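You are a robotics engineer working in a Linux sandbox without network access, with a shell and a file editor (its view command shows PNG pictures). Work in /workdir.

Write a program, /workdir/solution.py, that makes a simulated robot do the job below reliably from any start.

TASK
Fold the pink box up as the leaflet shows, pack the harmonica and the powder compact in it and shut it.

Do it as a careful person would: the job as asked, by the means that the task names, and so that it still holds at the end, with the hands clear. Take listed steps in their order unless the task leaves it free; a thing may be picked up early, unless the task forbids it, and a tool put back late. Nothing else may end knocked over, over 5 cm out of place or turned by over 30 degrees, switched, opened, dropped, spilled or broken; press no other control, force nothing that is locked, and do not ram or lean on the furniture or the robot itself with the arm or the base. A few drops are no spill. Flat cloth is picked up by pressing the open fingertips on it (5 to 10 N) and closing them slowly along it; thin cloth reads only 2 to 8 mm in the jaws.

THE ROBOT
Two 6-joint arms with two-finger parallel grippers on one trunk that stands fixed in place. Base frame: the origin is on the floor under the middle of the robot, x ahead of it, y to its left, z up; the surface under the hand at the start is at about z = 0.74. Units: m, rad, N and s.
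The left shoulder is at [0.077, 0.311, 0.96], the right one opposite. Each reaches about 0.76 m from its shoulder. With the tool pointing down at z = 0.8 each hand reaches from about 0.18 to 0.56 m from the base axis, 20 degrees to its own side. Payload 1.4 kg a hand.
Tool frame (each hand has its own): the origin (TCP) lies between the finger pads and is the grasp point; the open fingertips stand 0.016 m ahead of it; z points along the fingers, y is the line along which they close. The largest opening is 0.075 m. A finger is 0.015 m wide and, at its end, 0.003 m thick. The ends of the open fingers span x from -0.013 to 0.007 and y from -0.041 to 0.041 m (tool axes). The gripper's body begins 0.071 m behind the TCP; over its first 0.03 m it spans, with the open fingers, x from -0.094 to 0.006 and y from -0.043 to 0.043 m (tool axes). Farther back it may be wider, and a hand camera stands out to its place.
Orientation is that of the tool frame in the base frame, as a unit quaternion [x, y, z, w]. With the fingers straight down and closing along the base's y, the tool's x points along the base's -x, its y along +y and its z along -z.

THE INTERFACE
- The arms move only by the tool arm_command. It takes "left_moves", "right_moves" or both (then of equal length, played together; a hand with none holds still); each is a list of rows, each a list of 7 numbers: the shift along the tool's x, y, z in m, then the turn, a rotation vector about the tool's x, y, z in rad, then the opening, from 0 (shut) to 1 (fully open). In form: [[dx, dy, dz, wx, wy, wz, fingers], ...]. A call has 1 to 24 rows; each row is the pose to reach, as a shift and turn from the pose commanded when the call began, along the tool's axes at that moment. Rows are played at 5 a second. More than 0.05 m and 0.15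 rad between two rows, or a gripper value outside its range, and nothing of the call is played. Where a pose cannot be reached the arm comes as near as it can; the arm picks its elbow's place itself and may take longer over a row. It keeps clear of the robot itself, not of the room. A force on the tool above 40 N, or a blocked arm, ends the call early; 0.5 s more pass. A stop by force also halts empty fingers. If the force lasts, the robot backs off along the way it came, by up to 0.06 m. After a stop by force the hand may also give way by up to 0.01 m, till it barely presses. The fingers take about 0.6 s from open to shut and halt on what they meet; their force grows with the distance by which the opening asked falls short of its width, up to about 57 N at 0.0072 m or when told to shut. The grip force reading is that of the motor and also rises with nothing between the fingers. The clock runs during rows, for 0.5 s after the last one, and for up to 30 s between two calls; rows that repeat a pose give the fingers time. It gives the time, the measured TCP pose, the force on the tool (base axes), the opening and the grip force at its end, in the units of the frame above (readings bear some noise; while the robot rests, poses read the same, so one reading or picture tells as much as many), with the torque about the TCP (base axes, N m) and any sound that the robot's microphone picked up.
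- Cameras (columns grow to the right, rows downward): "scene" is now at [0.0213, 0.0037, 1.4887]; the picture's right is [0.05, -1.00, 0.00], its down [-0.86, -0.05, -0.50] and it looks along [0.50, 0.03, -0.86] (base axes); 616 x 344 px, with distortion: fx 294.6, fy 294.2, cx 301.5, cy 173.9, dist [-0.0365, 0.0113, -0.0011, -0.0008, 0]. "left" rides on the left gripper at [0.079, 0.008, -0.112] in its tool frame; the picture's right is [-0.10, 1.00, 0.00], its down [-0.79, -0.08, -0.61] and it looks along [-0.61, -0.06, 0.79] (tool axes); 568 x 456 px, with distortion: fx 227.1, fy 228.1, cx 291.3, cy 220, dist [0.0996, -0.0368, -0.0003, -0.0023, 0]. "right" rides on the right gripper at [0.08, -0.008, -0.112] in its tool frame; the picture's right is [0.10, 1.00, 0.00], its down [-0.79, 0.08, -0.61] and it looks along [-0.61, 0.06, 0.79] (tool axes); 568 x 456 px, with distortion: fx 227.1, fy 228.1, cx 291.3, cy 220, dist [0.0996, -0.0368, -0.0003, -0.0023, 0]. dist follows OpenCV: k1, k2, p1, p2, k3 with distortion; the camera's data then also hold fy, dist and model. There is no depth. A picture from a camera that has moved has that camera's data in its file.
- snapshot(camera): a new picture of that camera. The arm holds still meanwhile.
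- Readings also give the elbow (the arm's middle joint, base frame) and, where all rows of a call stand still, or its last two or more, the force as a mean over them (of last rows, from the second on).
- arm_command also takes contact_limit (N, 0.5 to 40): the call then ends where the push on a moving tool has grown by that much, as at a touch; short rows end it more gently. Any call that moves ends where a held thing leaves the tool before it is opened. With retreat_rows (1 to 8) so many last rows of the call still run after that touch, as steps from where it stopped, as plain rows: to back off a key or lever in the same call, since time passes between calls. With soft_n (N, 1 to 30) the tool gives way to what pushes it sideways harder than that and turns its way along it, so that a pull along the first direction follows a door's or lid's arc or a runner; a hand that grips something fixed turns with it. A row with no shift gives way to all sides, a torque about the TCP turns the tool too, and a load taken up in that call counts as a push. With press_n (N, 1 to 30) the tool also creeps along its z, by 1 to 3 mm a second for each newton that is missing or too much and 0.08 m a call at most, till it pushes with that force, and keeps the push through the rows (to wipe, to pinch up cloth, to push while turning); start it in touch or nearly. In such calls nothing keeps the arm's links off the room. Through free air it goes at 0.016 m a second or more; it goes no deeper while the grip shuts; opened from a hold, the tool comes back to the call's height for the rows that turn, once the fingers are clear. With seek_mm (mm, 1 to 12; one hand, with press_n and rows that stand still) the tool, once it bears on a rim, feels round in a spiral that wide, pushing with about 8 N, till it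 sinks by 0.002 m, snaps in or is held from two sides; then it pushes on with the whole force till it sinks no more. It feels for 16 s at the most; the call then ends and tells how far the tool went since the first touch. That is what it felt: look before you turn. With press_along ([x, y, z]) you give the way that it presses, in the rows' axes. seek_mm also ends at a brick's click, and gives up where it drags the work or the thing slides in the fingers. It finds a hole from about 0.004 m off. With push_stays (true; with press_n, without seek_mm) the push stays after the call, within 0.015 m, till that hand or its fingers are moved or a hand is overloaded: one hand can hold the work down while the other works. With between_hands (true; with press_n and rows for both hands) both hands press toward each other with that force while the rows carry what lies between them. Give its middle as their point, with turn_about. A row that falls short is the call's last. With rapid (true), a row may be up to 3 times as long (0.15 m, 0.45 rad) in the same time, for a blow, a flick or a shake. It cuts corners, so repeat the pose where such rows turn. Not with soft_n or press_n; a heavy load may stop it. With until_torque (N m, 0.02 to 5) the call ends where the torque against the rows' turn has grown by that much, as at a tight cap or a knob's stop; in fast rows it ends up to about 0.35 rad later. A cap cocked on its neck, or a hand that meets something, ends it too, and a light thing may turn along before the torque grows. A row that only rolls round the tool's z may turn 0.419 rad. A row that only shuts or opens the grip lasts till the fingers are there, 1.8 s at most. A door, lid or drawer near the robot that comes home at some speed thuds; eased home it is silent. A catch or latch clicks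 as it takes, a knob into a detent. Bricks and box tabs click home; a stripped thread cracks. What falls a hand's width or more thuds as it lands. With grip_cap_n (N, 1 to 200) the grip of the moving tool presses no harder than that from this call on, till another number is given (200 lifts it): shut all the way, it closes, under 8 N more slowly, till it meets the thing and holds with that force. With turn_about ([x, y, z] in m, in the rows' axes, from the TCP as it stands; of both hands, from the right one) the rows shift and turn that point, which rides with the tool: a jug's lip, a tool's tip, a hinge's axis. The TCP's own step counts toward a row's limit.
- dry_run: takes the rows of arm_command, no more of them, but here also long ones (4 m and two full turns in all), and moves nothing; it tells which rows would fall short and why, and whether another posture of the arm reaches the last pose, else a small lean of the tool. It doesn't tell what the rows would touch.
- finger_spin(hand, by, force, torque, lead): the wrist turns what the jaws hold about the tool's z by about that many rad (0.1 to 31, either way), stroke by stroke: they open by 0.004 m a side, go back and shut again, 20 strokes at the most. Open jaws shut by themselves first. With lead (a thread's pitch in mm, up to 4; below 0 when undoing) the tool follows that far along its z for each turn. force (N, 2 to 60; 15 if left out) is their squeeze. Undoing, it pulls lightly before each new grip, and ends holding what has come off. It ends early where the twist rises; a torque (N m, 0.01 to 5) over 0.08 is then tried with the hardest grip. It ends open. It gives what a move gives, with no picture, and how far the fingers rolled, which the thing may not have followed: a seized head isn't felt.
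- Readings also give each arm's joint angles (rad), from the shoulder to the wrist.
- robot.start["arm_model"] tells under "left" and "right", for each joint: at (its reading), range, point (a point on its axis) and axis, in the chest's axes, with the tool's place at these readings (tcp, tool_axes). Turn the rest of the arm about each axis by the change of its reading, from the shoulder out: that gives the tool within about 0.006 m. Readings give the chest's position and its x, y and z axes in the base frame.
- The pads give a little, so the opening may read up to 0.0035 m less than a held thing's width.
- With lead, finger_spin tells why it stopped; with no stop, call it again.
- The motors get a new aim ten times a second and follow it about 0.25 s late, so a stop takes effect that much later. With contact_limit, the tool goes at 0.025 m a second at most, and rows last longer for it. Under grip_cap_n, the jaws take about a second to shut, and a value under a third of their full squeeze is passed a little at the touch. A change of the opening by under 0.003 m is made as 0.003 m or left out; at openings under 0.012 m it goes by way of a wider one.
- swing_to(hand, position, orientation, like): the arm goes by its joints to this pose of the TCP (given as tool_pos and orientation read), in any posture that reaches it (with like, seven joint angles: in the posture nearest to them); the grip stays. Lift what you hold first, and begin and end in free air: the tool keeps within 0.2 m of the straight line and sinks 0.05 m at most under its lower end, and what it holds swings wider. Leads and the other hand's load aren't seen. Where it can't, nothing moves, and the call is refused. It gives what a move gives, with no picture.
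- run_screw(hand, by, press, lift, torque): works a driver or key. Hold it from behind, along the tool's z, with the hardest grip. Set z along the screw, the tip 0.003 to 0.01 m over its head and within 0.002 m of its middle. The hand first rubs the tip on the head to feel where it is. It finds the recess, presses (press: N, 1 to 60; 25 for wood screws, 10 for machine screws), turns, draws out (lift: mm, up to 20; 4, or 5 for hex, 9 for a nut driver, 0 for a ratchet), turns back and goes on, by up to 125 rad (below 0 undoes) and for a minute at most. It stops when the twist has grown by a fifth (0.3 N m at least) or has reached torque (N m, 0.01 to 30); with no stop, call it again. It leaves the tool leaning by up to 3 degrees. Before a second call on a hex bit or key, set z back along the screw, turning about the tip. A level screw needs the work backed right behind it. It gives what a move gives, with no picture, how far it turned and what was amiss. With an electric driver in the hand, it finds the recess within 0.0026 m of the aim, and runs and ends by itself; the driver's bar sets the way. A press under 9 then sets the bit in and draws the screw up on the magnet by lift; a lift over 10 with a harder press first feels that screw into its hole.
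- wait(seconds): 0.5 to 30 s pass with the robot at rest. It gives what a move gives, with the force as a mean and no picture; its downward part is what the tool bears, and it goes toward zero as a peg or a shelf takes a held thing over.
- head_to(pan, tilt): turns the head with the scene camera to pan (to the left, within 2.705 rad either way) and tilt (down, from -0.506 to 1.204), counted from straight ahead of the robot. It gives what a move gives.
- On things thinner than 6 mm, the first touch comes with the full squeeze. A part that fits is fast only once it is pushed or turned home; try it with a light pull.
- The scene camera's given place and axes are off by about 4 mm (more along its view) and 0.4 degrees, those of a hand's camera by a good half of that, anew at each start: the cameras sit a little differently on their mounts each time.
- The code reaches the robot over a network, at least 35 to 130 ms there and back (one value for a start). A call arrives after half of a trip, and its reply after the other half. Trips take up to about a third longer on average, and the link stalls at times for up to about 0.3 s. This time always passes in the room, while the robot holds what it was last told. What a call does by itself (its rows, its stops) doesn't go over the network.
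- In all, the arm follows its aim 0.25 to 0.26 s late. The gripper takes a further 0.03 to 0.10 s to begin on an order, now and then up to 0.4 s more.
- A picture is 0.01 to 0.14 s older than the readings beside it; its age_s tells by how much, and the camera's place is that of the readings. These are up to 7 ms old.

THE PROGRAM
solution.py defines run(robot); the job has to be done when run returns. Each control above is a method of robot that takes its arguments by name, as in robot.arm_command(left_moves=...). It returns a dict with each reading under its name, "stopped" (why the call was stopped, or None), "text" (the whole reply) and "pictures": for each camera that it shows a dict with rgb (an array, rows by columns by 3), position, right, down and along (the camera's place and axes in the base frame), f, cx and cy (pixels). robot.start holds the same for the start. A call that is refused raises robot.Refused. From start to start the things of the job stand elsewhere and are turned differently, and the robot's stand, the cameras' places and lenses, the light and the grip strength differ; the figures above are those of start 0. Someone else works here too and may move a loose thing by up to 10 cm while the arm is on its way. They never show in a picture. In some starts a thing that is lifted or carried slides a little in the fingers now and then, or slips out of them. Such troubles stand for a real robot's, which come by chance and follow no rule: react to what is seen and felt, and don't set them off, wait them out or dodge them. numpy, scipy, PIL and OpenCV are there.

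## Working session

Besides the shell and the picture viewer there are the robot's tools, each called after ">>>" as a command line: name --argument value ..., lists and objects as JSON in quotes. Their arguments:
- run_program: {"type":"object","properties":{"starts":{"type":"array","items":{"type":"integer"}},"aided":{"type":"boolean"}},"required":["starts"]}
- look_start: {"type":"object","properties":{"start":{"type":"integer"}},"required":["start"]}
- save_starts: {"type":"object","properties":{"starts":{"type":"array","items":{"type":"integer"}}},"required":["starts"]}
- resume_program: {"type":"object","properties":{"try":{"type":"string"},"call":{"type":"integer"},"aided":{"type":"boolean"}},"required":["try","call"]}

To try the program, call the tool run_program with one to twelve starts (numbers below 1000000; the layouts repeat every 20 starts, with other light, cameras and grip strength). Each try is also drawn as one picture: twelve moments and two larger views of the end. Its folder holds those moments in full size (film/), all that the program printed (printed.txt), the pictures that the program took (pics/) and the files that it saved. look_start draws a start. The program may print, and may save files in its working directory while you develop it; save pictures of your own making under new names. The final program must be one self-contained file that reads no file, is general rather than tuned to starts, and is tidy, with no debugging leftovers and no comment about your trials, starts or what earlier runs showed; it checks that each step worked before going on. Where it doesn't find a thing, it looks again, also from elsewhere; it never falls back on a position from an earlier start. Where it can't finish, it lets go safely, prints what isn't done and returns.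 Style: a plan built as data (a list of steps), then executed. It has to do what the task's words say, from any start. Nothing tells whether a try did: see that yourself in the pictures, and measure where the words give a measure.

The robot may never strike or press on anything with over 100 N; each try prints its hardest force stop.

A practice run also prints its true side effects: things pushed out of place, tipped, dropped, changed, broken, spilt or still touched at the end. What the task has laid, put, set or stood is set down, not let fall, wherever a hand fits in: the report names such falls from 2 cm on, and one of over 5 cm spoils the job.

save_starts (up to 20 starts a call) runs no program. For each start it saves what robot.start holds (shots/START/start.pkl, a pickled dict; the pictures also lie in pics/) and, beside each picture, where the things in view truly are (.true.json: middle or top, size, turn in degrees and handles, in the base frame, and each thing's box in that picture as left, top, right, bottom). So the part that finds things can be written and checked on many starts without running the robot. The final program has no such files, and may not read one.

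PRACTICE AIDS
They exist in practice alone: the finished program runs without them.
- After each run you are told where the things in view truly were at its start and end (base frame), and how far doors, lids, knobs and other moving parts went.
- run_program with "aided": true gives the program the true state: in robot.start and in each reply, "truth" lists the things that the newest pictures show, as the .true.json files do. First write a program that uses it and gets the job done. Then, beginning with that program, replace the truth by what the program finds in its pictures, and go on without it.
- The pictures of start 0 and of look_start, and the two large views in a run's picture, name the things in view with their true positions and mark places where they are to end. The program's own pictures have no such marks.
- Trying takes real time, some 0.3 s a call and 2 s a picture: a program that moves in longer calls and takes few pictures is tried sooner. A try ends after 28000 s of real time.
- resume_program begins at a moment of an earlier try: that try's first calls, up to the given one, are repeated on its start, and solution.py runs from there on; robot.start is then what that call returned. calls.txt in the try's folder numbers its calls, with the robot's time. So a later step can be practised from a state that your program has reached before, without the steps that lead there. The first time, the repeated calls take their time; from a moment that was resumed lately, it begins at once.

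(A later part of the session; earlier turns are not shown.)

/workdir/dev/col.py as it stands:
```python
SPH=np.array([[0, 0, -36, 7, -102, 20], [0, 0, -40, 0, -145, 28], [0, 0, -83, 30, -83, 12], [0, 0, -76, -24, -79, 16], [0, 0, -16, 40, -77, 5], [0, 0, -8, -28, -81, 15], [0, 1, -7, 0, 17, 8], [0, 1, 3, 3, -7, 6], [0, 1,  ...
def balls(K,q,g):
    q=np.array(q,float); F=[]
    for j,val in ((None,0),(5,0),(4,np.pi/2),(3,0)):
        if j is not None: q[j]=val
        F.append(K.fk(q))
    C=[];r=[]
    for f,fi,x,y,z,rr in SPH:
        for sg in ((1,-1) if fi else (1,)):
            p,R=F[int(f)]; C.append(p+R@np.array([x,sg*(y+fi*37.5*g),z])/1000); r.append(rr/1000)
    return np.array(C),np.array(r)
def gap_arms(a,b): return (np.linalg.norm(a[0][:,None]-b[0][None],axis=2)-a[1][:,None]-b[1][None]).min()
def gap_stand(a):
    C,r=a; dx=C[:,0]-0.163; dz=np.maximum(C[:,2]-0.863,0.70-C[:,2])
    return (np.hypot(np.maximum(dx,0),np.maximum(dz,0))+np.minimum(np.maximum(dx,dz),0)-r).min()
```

```bash
cd /workdir; cat src/a_geo.py src/b_box.py src/f_hands.py
```

```text
import re
from dataclasses import dataclass, replace

import cv2
import numpy as np
from scipy.ndimage import gaussian_filter, map_coordinates
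from scipy.spatial.transform import Rotation

TABLE = 0.74
HANDS = ("left", "right")
SIDE = {"left": 1, "right": -1}
OTHER = {"left": "right", "right": "left"}
UP = np.array([0.0, 0.0, 1.0])


# ---------------------------------------------------------------- geometry

def unit(v):
    v = np.asarray(v, float)
    return v / np.linalg.norm(v)


def turn(axis, angle):
    """Rotation matrix about a unit axis."""
    x, y, z = axis
    k = np.array([[0, -z, y], [z, 0, -x], [-y, x, 0]])
    return np.eye(3) + np.sin(angle) * k + (1 - np.cos(angle)) * k @ k


def from_rotvec(v):
    angle = np.linalg.norm(v)
    return turn(np.asarray(v) / angle, angle) if angle > 1e-12 else np.eye(3)


def to_rotvec(R):
    return Rotation.from_matrix(R).as_rotvec()


def frame(z, y):
    """Tool axes with the fingers along z, closing as nearly along y as can be."""
    z = unit(z)
    y = unit(y - z * np.dot(y, z))
    return np.c_[np.cross(y, z), y, z]


# ---------------------------------------------------------------- the box
# Box axes, in mm: u across the box, v from the front wall to the lid, w up.

CARD = 3.0


def mirrored(half):
    return half + [(-u, v) for u, v in reversed(half)]


def rect(u0, u1, v0, v1):
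    return [(u0, v0), (u1, v0), (u1, v1), (u0, v1)]


def build_panels():
    """name -> (parent, a point on the crease, direction away from it, convex pieces)."""
    panels = {
        "base": (None, (0, 0), (0, 0), [rect(-81.5, 81.5, -76.5, 76.8)]),
        "front": ("base", (0, -76.5), (0, -1), [rect(-82.7, 82.7, -135.5, -76.5)]),
        "rim": ("front", (0, -135.5), (0, -1), [rect(-79, 79, -142.5, -135.5)]),
        "inner": ("rim", (0, -142.5), (0, -1), [mirrored([(76, -200), (79, -142.5)]),
                                                rect(28, 61, -203, -199), rect(-61, -28, -203, -199)]),
        "back": ("base", (0, 76.8), (0, 1), [rect(-81, 81, 76.8, 136.5)]),
        "lid": ("back", (0, 136.5), (0, 1), [rect(-77, 77, 136.5, 279)]),
        "flap": ("lid", (0, 279), (0, 1), [mirrored([(72.5, 279), (60.5, 330)])]),
    }
    for s, tag in ((1, "+"), (-1, "-")):
        def flip(points):
            return [[(s * u, v) for u, v in points]]
        panels["side" + tag] = ("base", (s * 81.5, 0), (s, 0), flip(rect(81.5, 140.4, -72.8, 75)))
        panels["front ear" + tag] = ("side" + tag, (s * 110, -72.8), (0, -1), flip(
            [(84.3, -72.8), (138.5, -72.8), (138.5, -112), (128, -132.8), (84.3, -132.8)]))
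        panels["back ear" + tag] = ("side" + tag, (s * 110, 75), (0, 1), flip(
            [(84.3, 75), (138.5, 75), (138.5, 113.5), (128, 134.3), (84.3, 134.3)]))
        panels["wing" + tag] = ("lid", (s * 77, 210), (s, 0), flip(
            [(77, 143.5), (87, 145.3), (96, 151), (104, 159.5), (112, 170), (128, 200.5), (128, 253), (77, 272.5)]))
    return panels


PANELS = build_panels()
CREASES = [name for name in PANELS if name != "base"]
# Dark gaps in the flat card, each with the creases that must lie flat for it to show.
GAPS = [gap for s, tag in ((1, "+"), (-1, "-")) for gap in (
    (rect(s * 26, s * 62.5, -71.7, -66.8), ()),
    (rect(s * 82.5, s * 84.5, -132.8, -73), ("side" + tag, "front")),
    (rect(s * 81, s * 84.3, 75, 134.3), ("side" + tag, "back")))]


def panel_poses(angles):
    """name -> (R, t) that take a point of the flat blank to the folded box, in box axes."""
    poses = {"base": (np.eye(3), np.zeros(3))}
    for name in CREASES:
        parent, (u, v), (du, dv), _ = PANELS[name]
        hinge = np.array([u, v, CARD / 2])
        fold = turn((dv, -du, 0), np.radians(angles[name]))
        R, t = poses[parent]
        poses[name] = (R @ fold, t + R @ (hinge - fold @ hinge))
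    return poses


def edge_samples(step=5.0):
    """Points along all panel edges with their tangents, panel numbers and gap numbers."""
    rows = []
    outlines = [(k, -1, piece, (0, CARD)) for k, name in enumerate(PANELS) for piece in PANELS[name][3]]
    outlines += [(0, g, gap, (CARD,)) for g, (gap, _) in enumerate(GAPS)]
    for panel, gap, points, levels in outlines:
        points = np.array(points, float)
        for a, b in zip(points, np.roll(points, -1, 0)):
            n = int(np.linalg.norm(b - a) / step + 0.2)
            rows += [(*(a + (b - a) * (i + 0.5) / n), w, *unit(b - a), 0, panel, gap)
                     for i in range(n) for w in levels]
    rows = np.array(rows)
    return rows[:, :3], rows[:, 3:6], rows[:, 6].astype(int), rows[:, 7].astype(int)


EDGE_POINT, EDGE_TANGENT, EDGE_PANEL, EDGE_GAP = edge_samples()


# ---------------------------------------------------------------- moving the hands

WIDE = 75.0
TIP = 16.0


class Trouble(Exception):
    """A step did not work."""


@dataclass(frozen=True)
class Pose:
    """Where a hand is to be, in box axes and mm: its `point` (tool axes) is at `at` and pushes with `push` (N)."""
    at: tuple
    axes: np.ndarray
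    gap: float = WIDE
    point: tuple = (0, 0, TIP)
    push: tuple = (0, 0, 0)

    def but(self, **changes):
        return replace(self, **changes)

    def shifted(self, shift):
        return self.but(at=np.add(self.at, shift), push=(0, 0, 0))

    def toward(self, other, share):
        def mix(a, b):
            return np.multiply(a, 1 - share) + np.multiply(b, share)
        return Pose(mix(self.at, other.at), self.axes @ from_rotvec(share * to_rotvec(self.axes.T @ other.axes)),
                    mix(self.gap, other.gap), mix(self.point, other.point), mix(self.push, other.push))


class Hands:
    """Drives the arms, making up for their flaws, their softness and their joints' friction."""

    def __init__(self, robot, belief):
        self.robot, self.belief, self.arms = robot, belief, belief.arms
        self.reading = robot.start
        self.aim, self.goal, self.load, self.way, self.trim = {}, {}, {}, {}, {}
        self.opening = {hand: min(WIDE, self.gap(hand)) for hand in HANDS}
        for hand in HANDS:
            self.start_from_reading(hand)

    def read_pose(self, hand):
        return (Rotation.from_quat(self.reading[hand + "_orientation"]).as_matrix(),
                np.array(self.reading[hand + "_tool_pos"]))

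    def start_from_reading(self, hand):
        self.aim[hand], self.goal[hand] = self.read_pose(hand), self.joints(hand)
        self.load[hand], self.way[hand], self.trim[hand] = np.zeros((3, 6))

    def joints(self, hand):
        return np.array(self.reading[hand + "_joint angles"])[JOINTS]

    def gap(self, hand):
        return self.reading[hand + "_finger_gap"] * 1000

    def pose(self, hand, point=(0, 0, TIP), q=None):
        """The pose that a hand has, or has at the joint readings q."""
        R, place = self.arms[hand].pose(self.joints(hand) if q is None else q, self.belief.flaw(hand))
        B, centre = self.belief.box()
        return Pose(B.T @ ((place - centre) * 1000 + R @ point), B.T @ R, self.opening[hand], point)

    def solve(self, hand, pose, seed=None):
        """Joint readings for a pose, the joint torques of its push, and the miss in mm."""
        B, centre = self.belief.box()
        R, arm, flaw = B @ pose.axes, self.arms[hand], self.belief.flaw(hand)
        lever = R @ pose.point / 1000
        place = centre + B @ pose.at / 1000 - lever
        q, miss = arm.solve_afresh(R, place, flaw) if seed is None else arm.solve(R, place, seed, flaw)
        force = B @ pose.push
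        return q, arm.chain(q)[2].T @ np.r_[force, np.cross(lever, force)], miss * 1000

    def play(self, hand, path, **options):
        """Runs a path of (joint readings, joint torques, opening in mm)."""
        arm, queue = self.arms[hand], []
        for q, load, gap in path:
            self.way[hand] = np.clip(self.way[hand] + (q - self.goal[hand]) / 0.002, -1, 1)
            self.goal[hand], self.load[hand], self.opening[hand] = q, load, float(np.clip(gap, 0, WIDE))
            command = q + load / STIFFNESS + FRICTION_LAG * self.way[hand] + self.trim[hand]
            queue.append((*arm.pose(np.clip(command, arm.low + 0.01, arm.high - 0.01)), self.opening[hand]))
        while queue:
            R, place = last = self.aim[hand]
            part = []
            while queue and len(part) < 24:
                twist, shift = to_rotvec(last[0].T @ queue[0][0]), queue[0][1] - last[1]
                count = int(max(np.linalg.norm(shift) / 0.047, np.linalg.norm(twist) / 0.143)) + 1
                last = (last[0] @ from_rotvec(twist / count), last[1] + shift / count)
                part.append((*last, queue[0][2] if count > 1 else queue.pop(0)[2]))
            rows = [[*map(float, R.T @ (at - place)), *map(float, to_rotvec(R.T @ axes)), gap / WIDE]
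                    for axes, at, gap in part]
            self.reading = self.robot.arm_command(**{hand + "_moves": rows}, **options)
            stopped = self.reading["stopped"] or "out of reach" in self.reading["text"] and "a pose is out of reach"
            self.aim[hand] = self.read_pose(hand) if stopped else last
            if stopped and "left the tool" in stopped:
                row = re.search(r"row (\d+)", stopped)
                queue = part[min(int(row[1]) if row else 0, len(part) - 1):] + queue
            elif stopped:
                self.start_from_reading(hand)
                raise Trouble(f"the {hand} arm was stopped: {stopped}")

    def move(self, hand, *poses, mm=25, degrees=7, rest=0, **options):
        """Goes straight from pose to pose, by at most so many mm and degrees a row, and rests for so many rows."""
        q, load, path = self.goal[hand], self.load[hand], []
        last = self.pose(hand, poses[0].point, q)
        for pose in poses:
            last = last.but(push=pose.push) if pose is poses[0] else last
            count = 1 + int(max(np.linalg.norm(np.subtract(pose.at, last.at)) / mm, abs(pose.gap - last.gap) / 20,
                                np.degrees(np.linalg.norm(to_rotvec(last.axes.T @ pose.axes))) / degrees,
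                                abs(self.solve(hand, pose.but(at=last.at, axes=last.axes), q)[1] - load).max() / 2))
            before = load
            for share in np.arange(1, count + 1) / count:
                between = last.toward(pose, share)
                q, load, miss = self.solve(hand, between, q)
                if miss > 15:
                    raise Trouble(f"a pose is out of the {hand} arm's reach")
                load = before + (load - before) * share if pose is poses[0] else load
                path.append((q, load, between.gap))
            last = pose
        self.play(hand, path + path[-1:] * rest, **options)

    def swing(self, hand, q, gap):
        """Goes by the joints, through free air."""
        count = 2 + int(abs(q - self.goal[hand]).max() / 0.11)
        self.trim[hand] = self.trim[hand] / 2
        self.play(hand, [(step, np.zeros(6), gap) for step in np.linspace(self.goal[hand], q, count + 1)[1:]])

    def travel(self, hand, pose):
        q, _, miss = self.solve(hand, pose)
        if miss > 15:
            raise Trouble(f"a pose is out of the {hand} arm's reach")
        self.swing(hand, q, pose.gap)

    def learn_trim(self, hand):
        """After a slow move through free air, lets the next moves make up for what this one missed."""
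        self.trim[hand] = self.trim[hand] + 0.5 * np.clip(self.goal[hand] - self.joints(hand), -0.01, 0.01)

    def park(self, hand):
        q, _ = self.arms[hand].solve_afresh(np.diag([-1.0, 1, -1]), np.array([0.3, SIDE[hand] * 0.36, 0.99]))
        if abs(q - self.goal[hand]).max() > 0.05:
            self.swing(hand, q, self.opening[hand])
```

```bash
cd /workdir; cat src/g_job.py src/h_fold.py
```

```text
# ---------------------------------------------------------------- looking

U, V = np.eye(3)[:2]
# Poses from which a left hand looks at the flat blank: its shift from the blank's middle (m),
# its lean away from the arm's foot and to its left, and its roll (degrees).
SURVEY = [((0.0, 0.09, 0.14), 0, 0, 0), ((0.07, 0.02, 0.07), 35, 0, 55), ((-0.03, 0.03, 0.07), 0, -30, 50),
          ((0.0, 0.0, 0.05), 0, 0, -10), ((0.03, 0.10, 0.07), 10, 25, -40), ((0.0, 0.06, 0.06), -5, -15, -70)]


def leaning(direction, degrees):
    """Points down, leant by so many degrees toward a level direction."""
    return np.sin(np.radians(degrees)) * unit(direction) - np.cos(np.radians(degrees)) * UP


class Job:
    """The robot, what it believes, and its ways to look."""

    def __init__(self, robot):
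        self.robot = robot
        self.belief = Belief(robot.start)
        self.hands = Hands(robot, self.belief)

    def picture(self, camera):
        return View(self.robot.snapshot(camera=camera)["pictures"][camera])

    def look(self, camera, widest=10, guesses=({},)):
        """Updates the belief from a new picture. Returns the edge samples that it shows."""
        self.view = self.picture(camera)
        q = None if camera == "scene" else self.hands.joints(camera)
        return self.belief.see(camera, self.view, q, widest, guesses)

    def expect(self, name, angle, sigma=3):
        self.belief.reset(FOLD[name], angle, sigma)

    def check(self, camera):
        """Looks at a box that may have slid a little."""
        self.belief.loosen(PART["box"], (0.008, 0.008, 0.05))
        return self.look(camera, 16)

    def angle(self, name):
        return self.belief.mean[FOLD[name]]


def find_box(job):
    for hand in HANDS:
        job.hands.park(hand)
    for pan, tilt in ((0, 1.1), (0.35, 1.0), (-0.35, 1.0)):
        job.hands.reading = job.robot.head_to(pan=pan, tilt=tilt)
        view = job.picture("scene")
        if job.belief.search_box(view) and len(job.belief.see("scene", view, None, 6)):
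            return
    raise Trouble("the box is not to be seen")


def calibrate(job, hand):
    """Learns an arm's flaws and its camera's mount by looking at the flat blank from several sides."""
    side, views, good = SIDE[hand], [], 0
    for shift, out, across, roll in SURVEY:
        B, centre = job.belief.box()
        at = np.r_[np.clip(centre[:2], (0.33, -0.03), (0.37, 0.03)), TABLE] + np.multiply(shift, (1, side, 1))
        ahead = unit((at - job.belief.arms[hand].points[0]) * (1, 1, 0))
        left = np.cross(UP, ahead)
        z = np.tan(np.radians(out)) * ahead + side * np.tan(np.radians(across)) * left - UP
        axes = frame(z, left) @ turn(UP, side * np.radians(roll))
        job.hands.travel(hand, Pose(B.T @ (at - centre) * 1000, B.T @ axes))
        good += len(job.look(hand, 32 if good < 2 else 16)) > 0
        views.append(job.view)
    job.belief.see_fingertips(hand, views)
    job.hands.park(hand)
    if good < 4:
        raise Trouble(f"the {hand} camera does not see the blank")

# ---------------------------------------------------------------- folding

FINGER = 3.0
BITE = 13.0


def crease_keeps(bend):
    """The angle to which a crease springs back from its sharpest bend."""
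    return max(0.0, 0.57 * (bend - 12.5))


def touch_down(job, hand, pose, above=12):
    """Lowers a hand gently onto its place and then builds up the pose's push."""
    job.hands.move(hand, pose.shifted(above * UP), mm=14)
    job.hands.learn_trim(hand)
    job.hands.move(hand, pose.shifted(-UP), pose, mm=4)


def drag(job, hand, goal):
    """Slides the box to (x, y, yaw), with the open fingertips pressed on its lying back wall."""
    grip = Pose((0, 106, CARD), frame(-UP, U), push=-9 * UP)
    for _ in range(5):
        B, centre = job.belief.box()
        shift, twist = B.T @ (np.r_[goal[:2], TABLE] - centre) * 1000, goal[2] - job.belief.mean[2]
        if np.linalg.norm(shift) < 7 and abs(twist) < 0.06:
            return
        end = grip.but(at=turn(UP, twist) @ grip.at + shift, axes=turn(UP, twist) @ grip.axes)
        pull = grip.push + 5.5 * unit(end.at - grip.at)
        job.hands.travel(hand, grip.shifted(70 * UP))
        touch_down(job, hand, grip)
        job.hands.move(hand, grip.but(push=pull), end.but(push=pull), mm=6, degrees=2, rest=1)
        reached = job.hands.pose(hand)
        job.hands.move(hand, reached.but(push=grip.push), reached, reached.shifted(70 * UP))
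        job.belief.reset(PART["box"], goal, (0.015, 0.015, 0.15))
        job.look(hand, 32)
    raise Trouble("the box does not slide to where it can be worked on")


class Crease:
    """The crease of a panel whose parent lies flat, as a hand that closes its jaws along `jaws` works it."""

    def __init__(self, name, along, jaws):
        (u, v), (du, dv) = PANELS[name][1:3]
        self.name, self.out, self.jaws = name, np.array([du, dv, 0.0]), np.array(jaws, float)
        self.hinge = np.array([u, along, CARD / 2] if du else [along, v, CARD / 2])
        self.width = max(np.dot(corner - self.hinge[:2], (du, dv)) for corner in PANELS[name][3][0])
        self.outer = np.sign(np.dot(self.jaws, self.out))

    def axes(self, tilt):
        return frame(leaning(self.out, tilt), self.jaws)

    def on_outside(self, angle, radius):
        """A point on the panel's outer face when it stands at this angle."""
        return self.hinge + radius * leaning(self.out, 90 + angle) + CARD / 2 * leaning(self.out, angle)

    def hover(self, angle=0):
        """Open jaws over the panel, from where the hand's camera sees it."""
        return self.astride(-3, WIDE, 12).shifted((45 + 0.6 * angle) * UP)

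    def astride(self, tilt, gap, inset, press=0.0):
        """The inner fingertip presses on the card, so far inside the crease."""
        return Pose(self.hinge - inset * self.out + CARD / 2 * UP, self.axes(tilt), gap,
                    (0, -self.outer * (gap / 2 + FINGER), TIP), -press * UP)

    def by_edge(self, angle, press=0.0, gap=None):
        """The panel's edge lies a little way up the outer pad; the inner fingertip lies on its face."""
        slant = np.radians(min(angle, 90))
        if gap is None:
            gap = min(WIDE, BITE / np.tan(slant) + CARD / np.sin(slant))
        return Pose(self.on_outside(angle, self.width), self.axes(max(angle - 90, 0)), gap,
                    (0, self.outer * gap / 2, TIP - BITE), -press * UP)

    def on_face(self, angle, tilt, gap, press):
        """The outer fingertip presses on the outer face of a panel that is bent over."""
        return Pose(self.on_outside(angle, self.width - BITE), self.axes(tilt), gap,
                    (0, self.outer * gap / 2, TIP), press * leaning(-self.out, 0.5 * (180 - angle)))


def pry_up(job, hand, crease):
    """Pins the card with one fingertip, grips the lying panel's edge with the other pad and tilts the hand."""
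    inset, press, tilt = 12, 27, 44
    gap = inset + crease.width - FINGER
    touch_down(job, hand, crease.astride(-3, WIDE, inset, press))
    job.hands.move(hand, crease.astride(-3, gap, inset, press).but(gap=gap - 14), rest=2, grip_cap_n=18)
    job.hands.move(hand, crease.astride(tilt, gap - 4, inset - 4, press).but(gap=gap - 18), degrees=6)
    held = job.hands.gap(hand) > gap - 14
    job.hands.move(hand, crease.astride(tilt, gap, inset - 4, 15).but(gap=WIDE), rest=1, grip_cap_n=200)
    job.hands.move(hand, crease.astride(tilt, WIDE, inset - 4), crease.astride(tilt / 2, WIDE, inset).shifted(20 * UP),
                   crease.hover())
    job.expect(crease.name, crease_keeps(tilt + 2) if held else 5, 3 if held else 6)
    return held


def pinch_up(job, hand, crease, top):
    """Shuts the jaws on a raised panel, which stands it up, and bends it on to `top`. True if they hold it."""
    angle = job.angle(crease.name)
    touch_down(job, hand, crease.by_edge(angle, gap=WIDE).shifted(8 * crease.out), above=25)
    poses = [crease.by_edge(a, 6) for a in (angle, 30, 40, 50, 65, 90, top) if a >= angle]
    job.hands.move(hand, *[pose.but(gap=max(pose.gap - 5, 0)) for pose in poses], mm=6, degrees=5, rest=1)
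    return job.hands.gap(hand) > 0.8


def press_flat(job, hand, crease, press):
    """Bends a raised panel over, presses it flat and lets it rise again slowly."""
    held, kept = pinch_up(job, hand, crease, 132), crease_keeps(165)
    for a, tilt, gap, share in ((136, 44, 0, 0.75), (141, 42, 14, 0.85), (149, 20, 26, 0.95), (157, 4, 28, 1)):
        job.hands.move(hand, crease.on_face(a, tilt, gap, share * press), mm=6, degrees=4, rest=1)
    job.hands.move(hand, *[crease.on_face(a, 0, 28, 0) for a in (150, 132, 112, kept, kept - 14)], mm=10)
    job.hands.move(hand, job.hands.pose(hand).shifted(35 * UP), crease.hover(kept))
    job.expect(crease.name, kept if held else 10, 3 if held else 10)
    for name in CREASES:
        if held and PANELS[name][0] == crease.name:
            job.expect(name, -17)
    return held


def fold_lying(job, hand, crease, press):
    """Folds a panel that lies on the table: pries it up, then presses it flat so that it stays upright."""
    job.hands.travel(hand, crease.hover().shifted(60 * UP))
    job.hands.move(hand, crease.hover())
    job.check(hand)
    raised = False
    for _ in range(6):
        folded = raised and press_flat(job, hand, crease, press)
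        raised = not raised and pry_up(job, hand, crease)
        job.check(hand)
        if folded:
            job.hands.move(hand, job.hands.pose(hand).shifted(40 * UP))
            return
    raise Trouble(f"the {crease.name} panel does not stay up")


def on_panel(angles, name, spot, pointing, face, gap=0.0, press=0.0):
    """Fingertips at a spot of a panel, pointing along it, with the tool's y out of its inner (1) or outer (-1) face."""
    R, t = panel_poses(angles)[name]
    return Pose(R @ (*spot, CARD / 2) + t, R @ frame((*pointing, 0), face * UP), gap, push=-press * UP)


def back_off(pose, mm):
    return pose.shifted(-mm * pose.axes[:, 2])


def pin(job, hand, spot, axes):
    """Holds the card down on the table with the shut fingertips."""
    pose = Pose((*spot, CARD), axes, 0, push=-22 * UP)
    job.hands.travel(hand, pose.shifted(110 * UP))
    touch_down(job, hand, pose)


def unpin(job, hand):
    pose = job.hands.pose(hand)
    job.hands.move(hand, pose, pose.shifted(110 * UP))
    job.hands.park(hand)


def fold_ear(job, hand, name, face, slant):
    """Pinches an ear from above and twists it well past its place."""
    side, (u, v), (_, dv), _ = PANELS[name]
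    s, stands, splay, top = np.sign(u), job.angle(side), job.angle(name), 163

    def grip(ear, wall=88, gap=0.0):
        return on_panel({**job.belief.angles(), side: wall, name: ear}, name, (s * 123, v + dv * 38), (-s, dv * slant), face, gap)

    def around(ear):
        return grip(ear, gap=45).but(at=grip(ear, stands).at)

    job.hands.travel(hand, around(splay / 2).shifted(85 * UP))
    job.hands.move(hand, around(splay / 2).shifted(40 * UP))
    job.check(hand)
    job.hands.move(hand, around(splay / 2), mm=14)
    job.hands.move(hand, grip(0), mm=4, rest=1)
    job.hands.move(hand, *[grip(ear) for ear in np.linspace(0, top, 7)[1:]], rest=1)
    held = job.hands.gap(hand) > 0.8
    kept = crease_keeps(top)
    job.hands.move(hand, grip(110), grip(kept), around(kept), around(kept).shifted(85 * UP), mm=14)
    if not held:
        raise Trouble(f"the {name} slipped from the jaws")
    job.expect(name, kept)
    job.check(hand)


def flatten_ear(job, hand, name):
    """Sweeps a back ear round with one finger and squeezes it against its side wall, so that it stays square."""
    side, (u, v), _, _ = PANELS[name]
    s, height = np.sign(u), 36
    root = s * (81.5 + height / np.tan(np.radians(job.angle(side))))

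    def finger(inward, behind, gap, push=(0, 0)):
        return Pose((root - s * inward, v + behind, height), frame(leaning(-V, 14), U), gap, (0, -s * gap / 2, TIP),
                    (-s * push[0], push[1], 0))

    job.hands.travel(hand, finger(-32, 44, 0).shifted(90 * UP))
    job.hands.move(hand, finger(-32, 44, 0).shifted(45 * UP))
    job.check(hand)
    job.hands.move(hand, finger(-32, 44, 0), finger(-8, 44, 0), finger(10, 42, 0, (2.5, -1)), finger(32, 30, 0, (1.5, -2)),
                   finger(34, 26, 48, (1, -2.3)), finger(33, 0, 43, (0, -2.5)), finger(25, -26, 29, (0, -1.5)), mm=10)
    shut = finger(0, -28, 0).but(at=(s * 80, v - 28, height))
    job.hands.move(hand, shut, mm=4, rest=2)
    held = job.hands.gap(hand) > 4
    job.hands.move(hand, finger(16, -28, 18), finger(38, -12, 41), finger(40, 12, 48), finger(40, 12, 60).shifted(40 * UP),
                   finger(40, -40, 60).shifted(40 * UP), finger(40, -40, 60), mm=12)
    job.hands.move(hand, finger(50, -40, 44, (2, 0)), mm=4, rest=1)
    job.hands.move(hand, finger(40, -40, 66), finger(40, -40, 66).shifted(70 * UP), mm=12)
    if not held:
        raise Trouble(f"the {name} slipped from the finger")
    job.expect(name, crease_keeps(175))
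    job.expect(side, 87)
    job.check(hand)


def side_grip(job, wall, gap=0.0, press=0.0):
    return on_panel({**job.belief.angles(), "side+": wall}, "side+", (122, 25), (-1, -0.85), -1, gap, press)


def hold_side(job, hand):
    """Pinches the far side wall, as it leans, and presses the box onto the table."""
    around = side_grip(job, 84, 70)
    job.hands.travel(hand, around.shifted(90 * UP))
    job.hands.move(hand, around.shifted(40 * UP))
    job.check(hand)
    job.hands.move(hand, around, mm=14)
    job.hands.move(hand, side_grip(job, 84), rest=2)
    if job.hands.gap(hand) < 0.8:
        raise Trouble("the jaws missed the side wall")
    job.hands.move(hand, side_grip(job, 76, 0, 16))


def stand_side(job, hand):
    job.hands.move(hand, side_grip(job, 88, 0, 16), degrees=4)


def let_go(job, hand, gap=40):
    pose = job.hands.pose(hand)
    job.hands.move(hand, pose.but(gap=job.hands.opening[hand]), pose.but(gap=gap), rest=1)
    job.hands.move(hand, pose.but(gap=gap).shifted(90 * UP))
    job.hands.park(hand)


def on_inner_wall(front, bend, tilt, gap, push=(0, 0, 0)):
    """The leading fingertip on the inner wall's outer face, while the wall's top is bent over by `bend`."""
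    rim = max(min(0.3 * bend, 12), 2 * (bend - 138))
    R, t = panel_poses({**dict.fromkeys(CREASES, 0), "front": front, "rim": rim, "inner": bend - rim})["inner"]
    return Pose(R @ (-15, -180, 0) + t, frame(leaning(V, tilt), V), gap, (0, gap / 2 + FINGER / 2, TIP), push)


def raise_front(job, hand):
    """Pinches the pried inner wall and carries the front wall up by it."""
    def grip(front, bend, gap=0.0):
        angles = {**job.belief.angles(), "front": front, "rim": 0.1 * bend, "inner": 0.9 * bend}
        return on_panel(angles, "inner", (-15, -200 + BITE), (0, 1), 1, gap)

    crease = Crease("inner", -15, V)
    job.hands.travel(hand, crease.hover().shifted(70 * UP))
    job.hands.move(hand, crease.hover())
    job.check(hand)
    if not pinch_up(job, hand, crease, 90):
        raise Trouble("the jaws missed the inner wall")
    where(job, hand, 'pinch'); peek(job)
    job.hands.move(hand, *[grip(front, 90 - 0.75 * front) for front in range(0, 85, 14)], mm=10, rest=1)
    held = job.hands.gap(hand) > 0.8
    where(job, hand, 'lift'); peek(job)
    job.hands.move(hand, grip(65, 35), grip(45, 40), grip(45, 40, 50), grip(45, 40, 50).shifted(35 * UP), mm=12)
    peek(job)


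def roll_in(job, hand):
    """Holds the front wall upright with one finger, rolls the inner wall in with the other and squeezes it home."""
    start = on_inner_wall(45, 42, 38, 70)
    job.hands.move(hand, job.hands.pose(hand).but(gap=70).shifted(-35 * V), start.shifted((0, -25, 35)), start.shifted((0, -22, 0)))
    job.hands.move(hand, start, *[on_inner_wall(front, bend, 40, gap, 2 * V - 2 * UP)
                                  for front, bend, gap in ((50, 58, 70), (65, 66, 70), (80, 70, 62))], mm=10)
    where(job, hand, 'up', start.but(gap=62, point=(0, 32.5, 16)).point); peek(job)
    for bend, tilt, gap, ahead, down in ((72, 42, 47, 5, 4), (90, 30, 43, 4, 7), (110, 14, 37, 5, 8), (130, 4, 31, 5, 8),
                                         (148, 0, 22, 6, 7), (164, 0, 13, 6, 5), (178, 0, 6, 6, 4)):
        pose = on_inner_wall(90, bend, tilt, gap, ahead * V - down * UP)
        job.hands.move(hand, pose, mm=8); where(job, hand, 'roll', pose.point); peek(job)
    job.hands.move(hand, pose.but(gap=0, point=(0, 0, TIP), at=(-15, -73, 22)), rest=3); where(job, hand, 'squeeze'); peek(job)
```

```bash
cd /workdir; cat dev/x4.py dev/wrap.py dev/mk.sh
```

```text
def pry_inner(job,h):
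    C=Crease('inner',-20,V); job.hands.travel(h,C.hover().shifted(70*UP)); job.hands.move(h,C.hover()); job.check(h)
    print(pry_up(job,h,C)); job.expect('rim',1,1); job.expect('inner',17,2); job.check(h); job.hands.move(h,job.hands.pose(h).shifted(50*UP))
park=lambda j,h:j.hands.park(h)
PLAN=[("find",find_box),('drag',drag,'left',(0.370,0.01,np.radians(20))),
 ('pin',pin,'right',(0,-118),frame(leaning(V,26),V)),('s-',fold_lying,'left',Crease('side-',40,U),26),('s+',fold_lying,'left',Crease('side+',45,U),26),('park',park,'left'),('unpin',unpin,'right'),
 ('pry',pry_inner,'right'),('park',park,'right'),
 ('pin',pin,'left',(35,255),frame(-UP,V)),('fe+',fold_ear,'right','front ear+',1,-0.25),('fe-',fold_ear,'right','front ear-',1,-0.2),('park',park,'right'),('unpin',unpin,'left'),
 ('pin',pin,'right',(-10,-124),frame(leaning(V,24),V)),('be-',flatten_ear,'left','back ear-'),('be+',flatten_ear,'left','back ear+'),('unpin',unpin,'right'),
 ('hold',hold_side,'left'),('raise',raise_front,'right'),('stand',stand_side,'left'),('roll',roll_in,'right'),('go',let_go,'left'),('go',let_go,'right')]
def run(robot): dev_run(robot,PLAN[:22],('050_start10',171),20)
def seat(job,h):
    p=Pose((-17,-70,30),frame(-UP,V),0)
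    for cap,down in ((57,22),(57,32),(30,32),(18,32)):
        job.hands.move(h,job.hands.pose(h).but(gap=0,axes=p.axes,push=2*V-down*UP),rest=8,grip_cap_n=cap); where(job,h,'seat'); peek(job)
PLAN.insert(22,('seat',seat,'right'))
def run(robot): dev_run(robot,PLAN[:23],('051_start10',192),22)

# ================================================================ DEV WRAPPER
import pickle, glob, time, traceback
exec(open('/workdir/dev/col.py').read().replace('K.fk(q)','K(q)'))
np.set_printoptions(precision=1, suppress=True, linewidth=200, legacy='1.25')
MOCK=globals().get('MOCK',False)
TRUE={'side+':'right side','side-':'left side','front ear+':'right front ear','front ear-':'left front ear','back ear+':'right back ear','back ear-':'left back ear','front':'front wall','rim':'wall top','inner':'inner wall','back':'back wall','lid':'lid','flap':'lid flap','wing+':'right lid wing','wing-':'left lid wing'}
BRIEF={n:n.replace('front ear','fe').replace('back ear','be').replace('side','s').replace('wing','w') for n in TRUE}
class Spy:
    def __init__(s,robot,n=0): s.robot=robot; s.start=robot.start; s.Refused=robot.Refused; s.n=n; s.truth=robot.start.get('truth',[]); s.log=[]
    def __getattr__(s,name):
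        def f(**k):
            o=getattr(s.robot,name)(**k); s.n+=1
            if name=='snapshot': s.truth=o.get('truth',[])
            for l in o.get('text','').split('\n'):
                if any(w in l for w in ('sound','heard','out of reach','meet','click','thud')): print(f'  #{s.n} !',l[:150])
            if o.get('stopped'): print(f'  #{s.n} STOP',o['stopped'][8:75])
            s.last=o; return o
        return f
def true_state(truth):
    a={}; box=None
    for t in truth:
        if t['name']=='pink box': box=t
        for n,tn in TRUE.items():
            if t['name']=='pink box '+tn: a[n]=t['now']
    return box,a
def tell(job,tag='',est=True):
    box,a=true_state(job.robot.truth); b=job.belief; e=b.angles(); s=f'#{job.robot.n} {tag}'
    if box: s+=f" box({box['centre'][0]*1000:.0f},{box['centre'][1]*1000:.0f},{box['yaw']:.0f}"+(f",tilt{box['tilt']}" if box['tilt'] else '')+')'
    if box and est: s+=' err'+str((b.mean[:3]-[*box['centre'][:2],np.radians(box['yaw'])])*[1000,1000,57.3])
    old=job.__dict__.setdefault('told',{})
    for n in a:
        if abs(a[n]-old.get(n,0))>1.5 or est and abs(a[n]-e[n])>4: s+=f' {BRIEF[n]}={a[n]:.0f}'+(f'/{e[n]:.0f}' if est else ''); old[n]=a[n]
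    print(s)
def peek(job,tag='',cam='scene'):
    if not MOCK: job.robot.snapshot(camera=cam); tell(job,tag,False)
def where(job,h,tag='',point=(0,0,16)):
    H=job.hands; p=H.pose(h,point); g=H.pose(h,point,H.goal[h])
    if not MOCK: print(f'#{job.robot.n} {tag} {h[0]} at',p.at,'off',p.at-g.at,'F',job.belief.box()[0].T@H.reading[h+'_force'],f"gap {H.gap(h):.1f} g{H.reading[h+'_grip_force']:.0f}")
QUIET=False
_see=Belief.see
def see(self,camera,view,q,widest,guesses=({},)):
    prior=(self.mean.copy(),self.cov.copy()); ag=_see(self,camera,view,q,widest,guesses)
    JOB.robot.log.append(dict(n=JOB.robot.n,camera=camera,q=q,prior=prior,mean=self.mean.copy(),agree=ag,widest=widest,guesses=guesses,pic=JOB.robot.last['pictures'][camera],truth=JOB.robot.truth))
    if not QUIET or not len(ag): tell(JOB,f'{camera[0]}{self.quality}'+('' if len(ag) else ' REJECTED'))
    return ag
Belief.see=see
def hand_points(g):
    P=[(x,s*(g/2+t),z) for s in(-1,1) for z in(8,0,-15,-30,-42) for x in(6,np.interp(-z,[-16,15,30,42],[-6,-35,-55,-94])) for t in(0,3+(16-z)*.364*(x>0))]
    return np.array(P+[(x,y,z) for x in(6,-94) for y in(-43,43) for z in(-55,-100)]+[(x,y,z) for x in(62,100) for y in(-21,21) for z in(-100,-130)],float)
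WORST={}
def check(H,hand,path):
    def bl(h,q,g): return balls(lambda q:H.arms[h].pose(q,H.belief.flaw(h))[::-1],q,g/75)
    o=bl(OTHER[hand],H.goal[OTHER[hand]],H.opening[OTHER[hand]])
    for q,load,g in path:
        b=bl(hand,q,g); R,p=H.arms[hand].pose(q,H.belief.flaw(hand)); arm=H.arms[hand]; c=q+load/STIFFNESS
        for k,v in(('arms',gap_arms(b,o)*1000),('stand',gap_stand(b)*1000),('table',min((hand_points(g)@R.T)[:,2].min()+(p[2]-TABLE)*1000+8,(b[0][-7:,2]-b[1][-7:]-TABLE).min()*1000)),('limit',min((c-arm.low).min(),(arm.high-c).min())*573)):
            WORST[k]=min(WORST.get(k,999),round(v))
if MOCK:
    _play=Hands.play
    def play(self,hand,path,**k): check(self,hand,path); return _play(self,hand,path,**k)
    Hands.play=play
    _solve=Hands.solve
    def solve(self,hand,pose,seed=None):
        r=_solve(self,hand,pose,seed); WORST['miss']=min(WORST.get('miss',999),-round(r[2])); return r
    Hands.solve=solve
    Hands.gap=lambda s,h:s.reading[h+"_finger_gap"]*1000+9
    Job.picture=lambda s,c:None
    Job.look=lambda s,c,*a,**k:setattr(s,'view',None) or np.arange(len(EDGE_PANEL))
    Belief.see=lambda *a:np.arange(len(EDGE_PANEL)); Belief.see_fingertips=lambda *a:None
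    def search(self,view): t=true_state(JOB.robot.truth)[0]; self.mean[:3]=[*t['centre'][:2],np.radians(t['yaw'])]; return True
    Belief.search_box=search
def save_state(job,i):
    H=job.hands
    pickle.dump(dict(i=i,start=job.first,mean=job.belief.mean,cov=job.belief.cov,H={k:getattr(H,k) for k in('aim','goal','load','way','trim','opening','reading')},
        job={k:v for k,v in job.__dict__.items() if k not in('robot','belief','hands','view','first')}),open(f'state_{job.robot.n}.pkl','wb'))
def dev_run(robot,plan,resume=None,first=None):
    global JOB
    spy=Spy(robot); i0=0
    if resume and not MOCK:
        S=pickle.load(open(f'/workdir/runs/{resume[0]}/state_{resume[1]}.pkl','rb')); spy.start=S['start']; spy.n=resume[1]; i0=S['i'] if first is None else first
    JOB=job=Job(spy); job.first=spy.start
    if resume and not MOCK:
        job.belief.mean,job.belief.cov=S['mean'],S['cov']; job.hands.__dict__.update(S['H']); job.__dict__.update(S['job'])
    try:
        for i in range(i0,len(plan)):
            what,step,*args=plan[i]; WORST.clear()
            if not MOCK: print(f'== {i} {what} @{spy.n} t={job.hands.reading["clock"]}'); save_state(job,i)
            try: step(job,*args)
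            except Trouble as e:
                if not MOCK: raise
                print('  ',i,what,e)
            if MOCK: bad={k:v for k,v in WORST.items() if v<{'miss':-1}.get(k,10)}; bad and print('  ',i,what,bad)
        if not MOCK: print(f'== end @{spy.n} t={job.hands.reading["clock"]}'); save_state(job,len(plan))
    except Exception as e:
        print('FAILED in',what,repr(e),WORST if MOCK else '')
        if not isinstance(e,Trouble): print(traceback.format_exc()[-700:])
    if not MOCK: pickle.dump(spy.log,open('looks.pkl','wb'))
TRACE=None
_move=Hands.move
def move(self,hand,*poses,**k):
    _move(self,hand,*poses,**k)
    if TRACE is not None and not MOCK:
        where(JOB,hand,'',poses[-1].point)
        if TRACE: peek(JOB,'',hand if TRACE=='hand' else TRACE)
Hands.move=move
def trace(job,mode):
    global TRACE; TRACE=mode
def stepwise(job,cam='hand'):
    """every pose of a move becomes its own traced move"""
    def move(self,hand,*poses,**k):
        for p in poses:
            _move(self,hand,p,**k); where(JOB,hand,'',p.point)
            if cam: peek(JOB,'',hand if cam=='hand' else cam)
    if not MOCK: Hands.move=move
#!/bin/bash
cd /workdir; cat src/*.py dev/wrap.py "$@" > solution.py
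```

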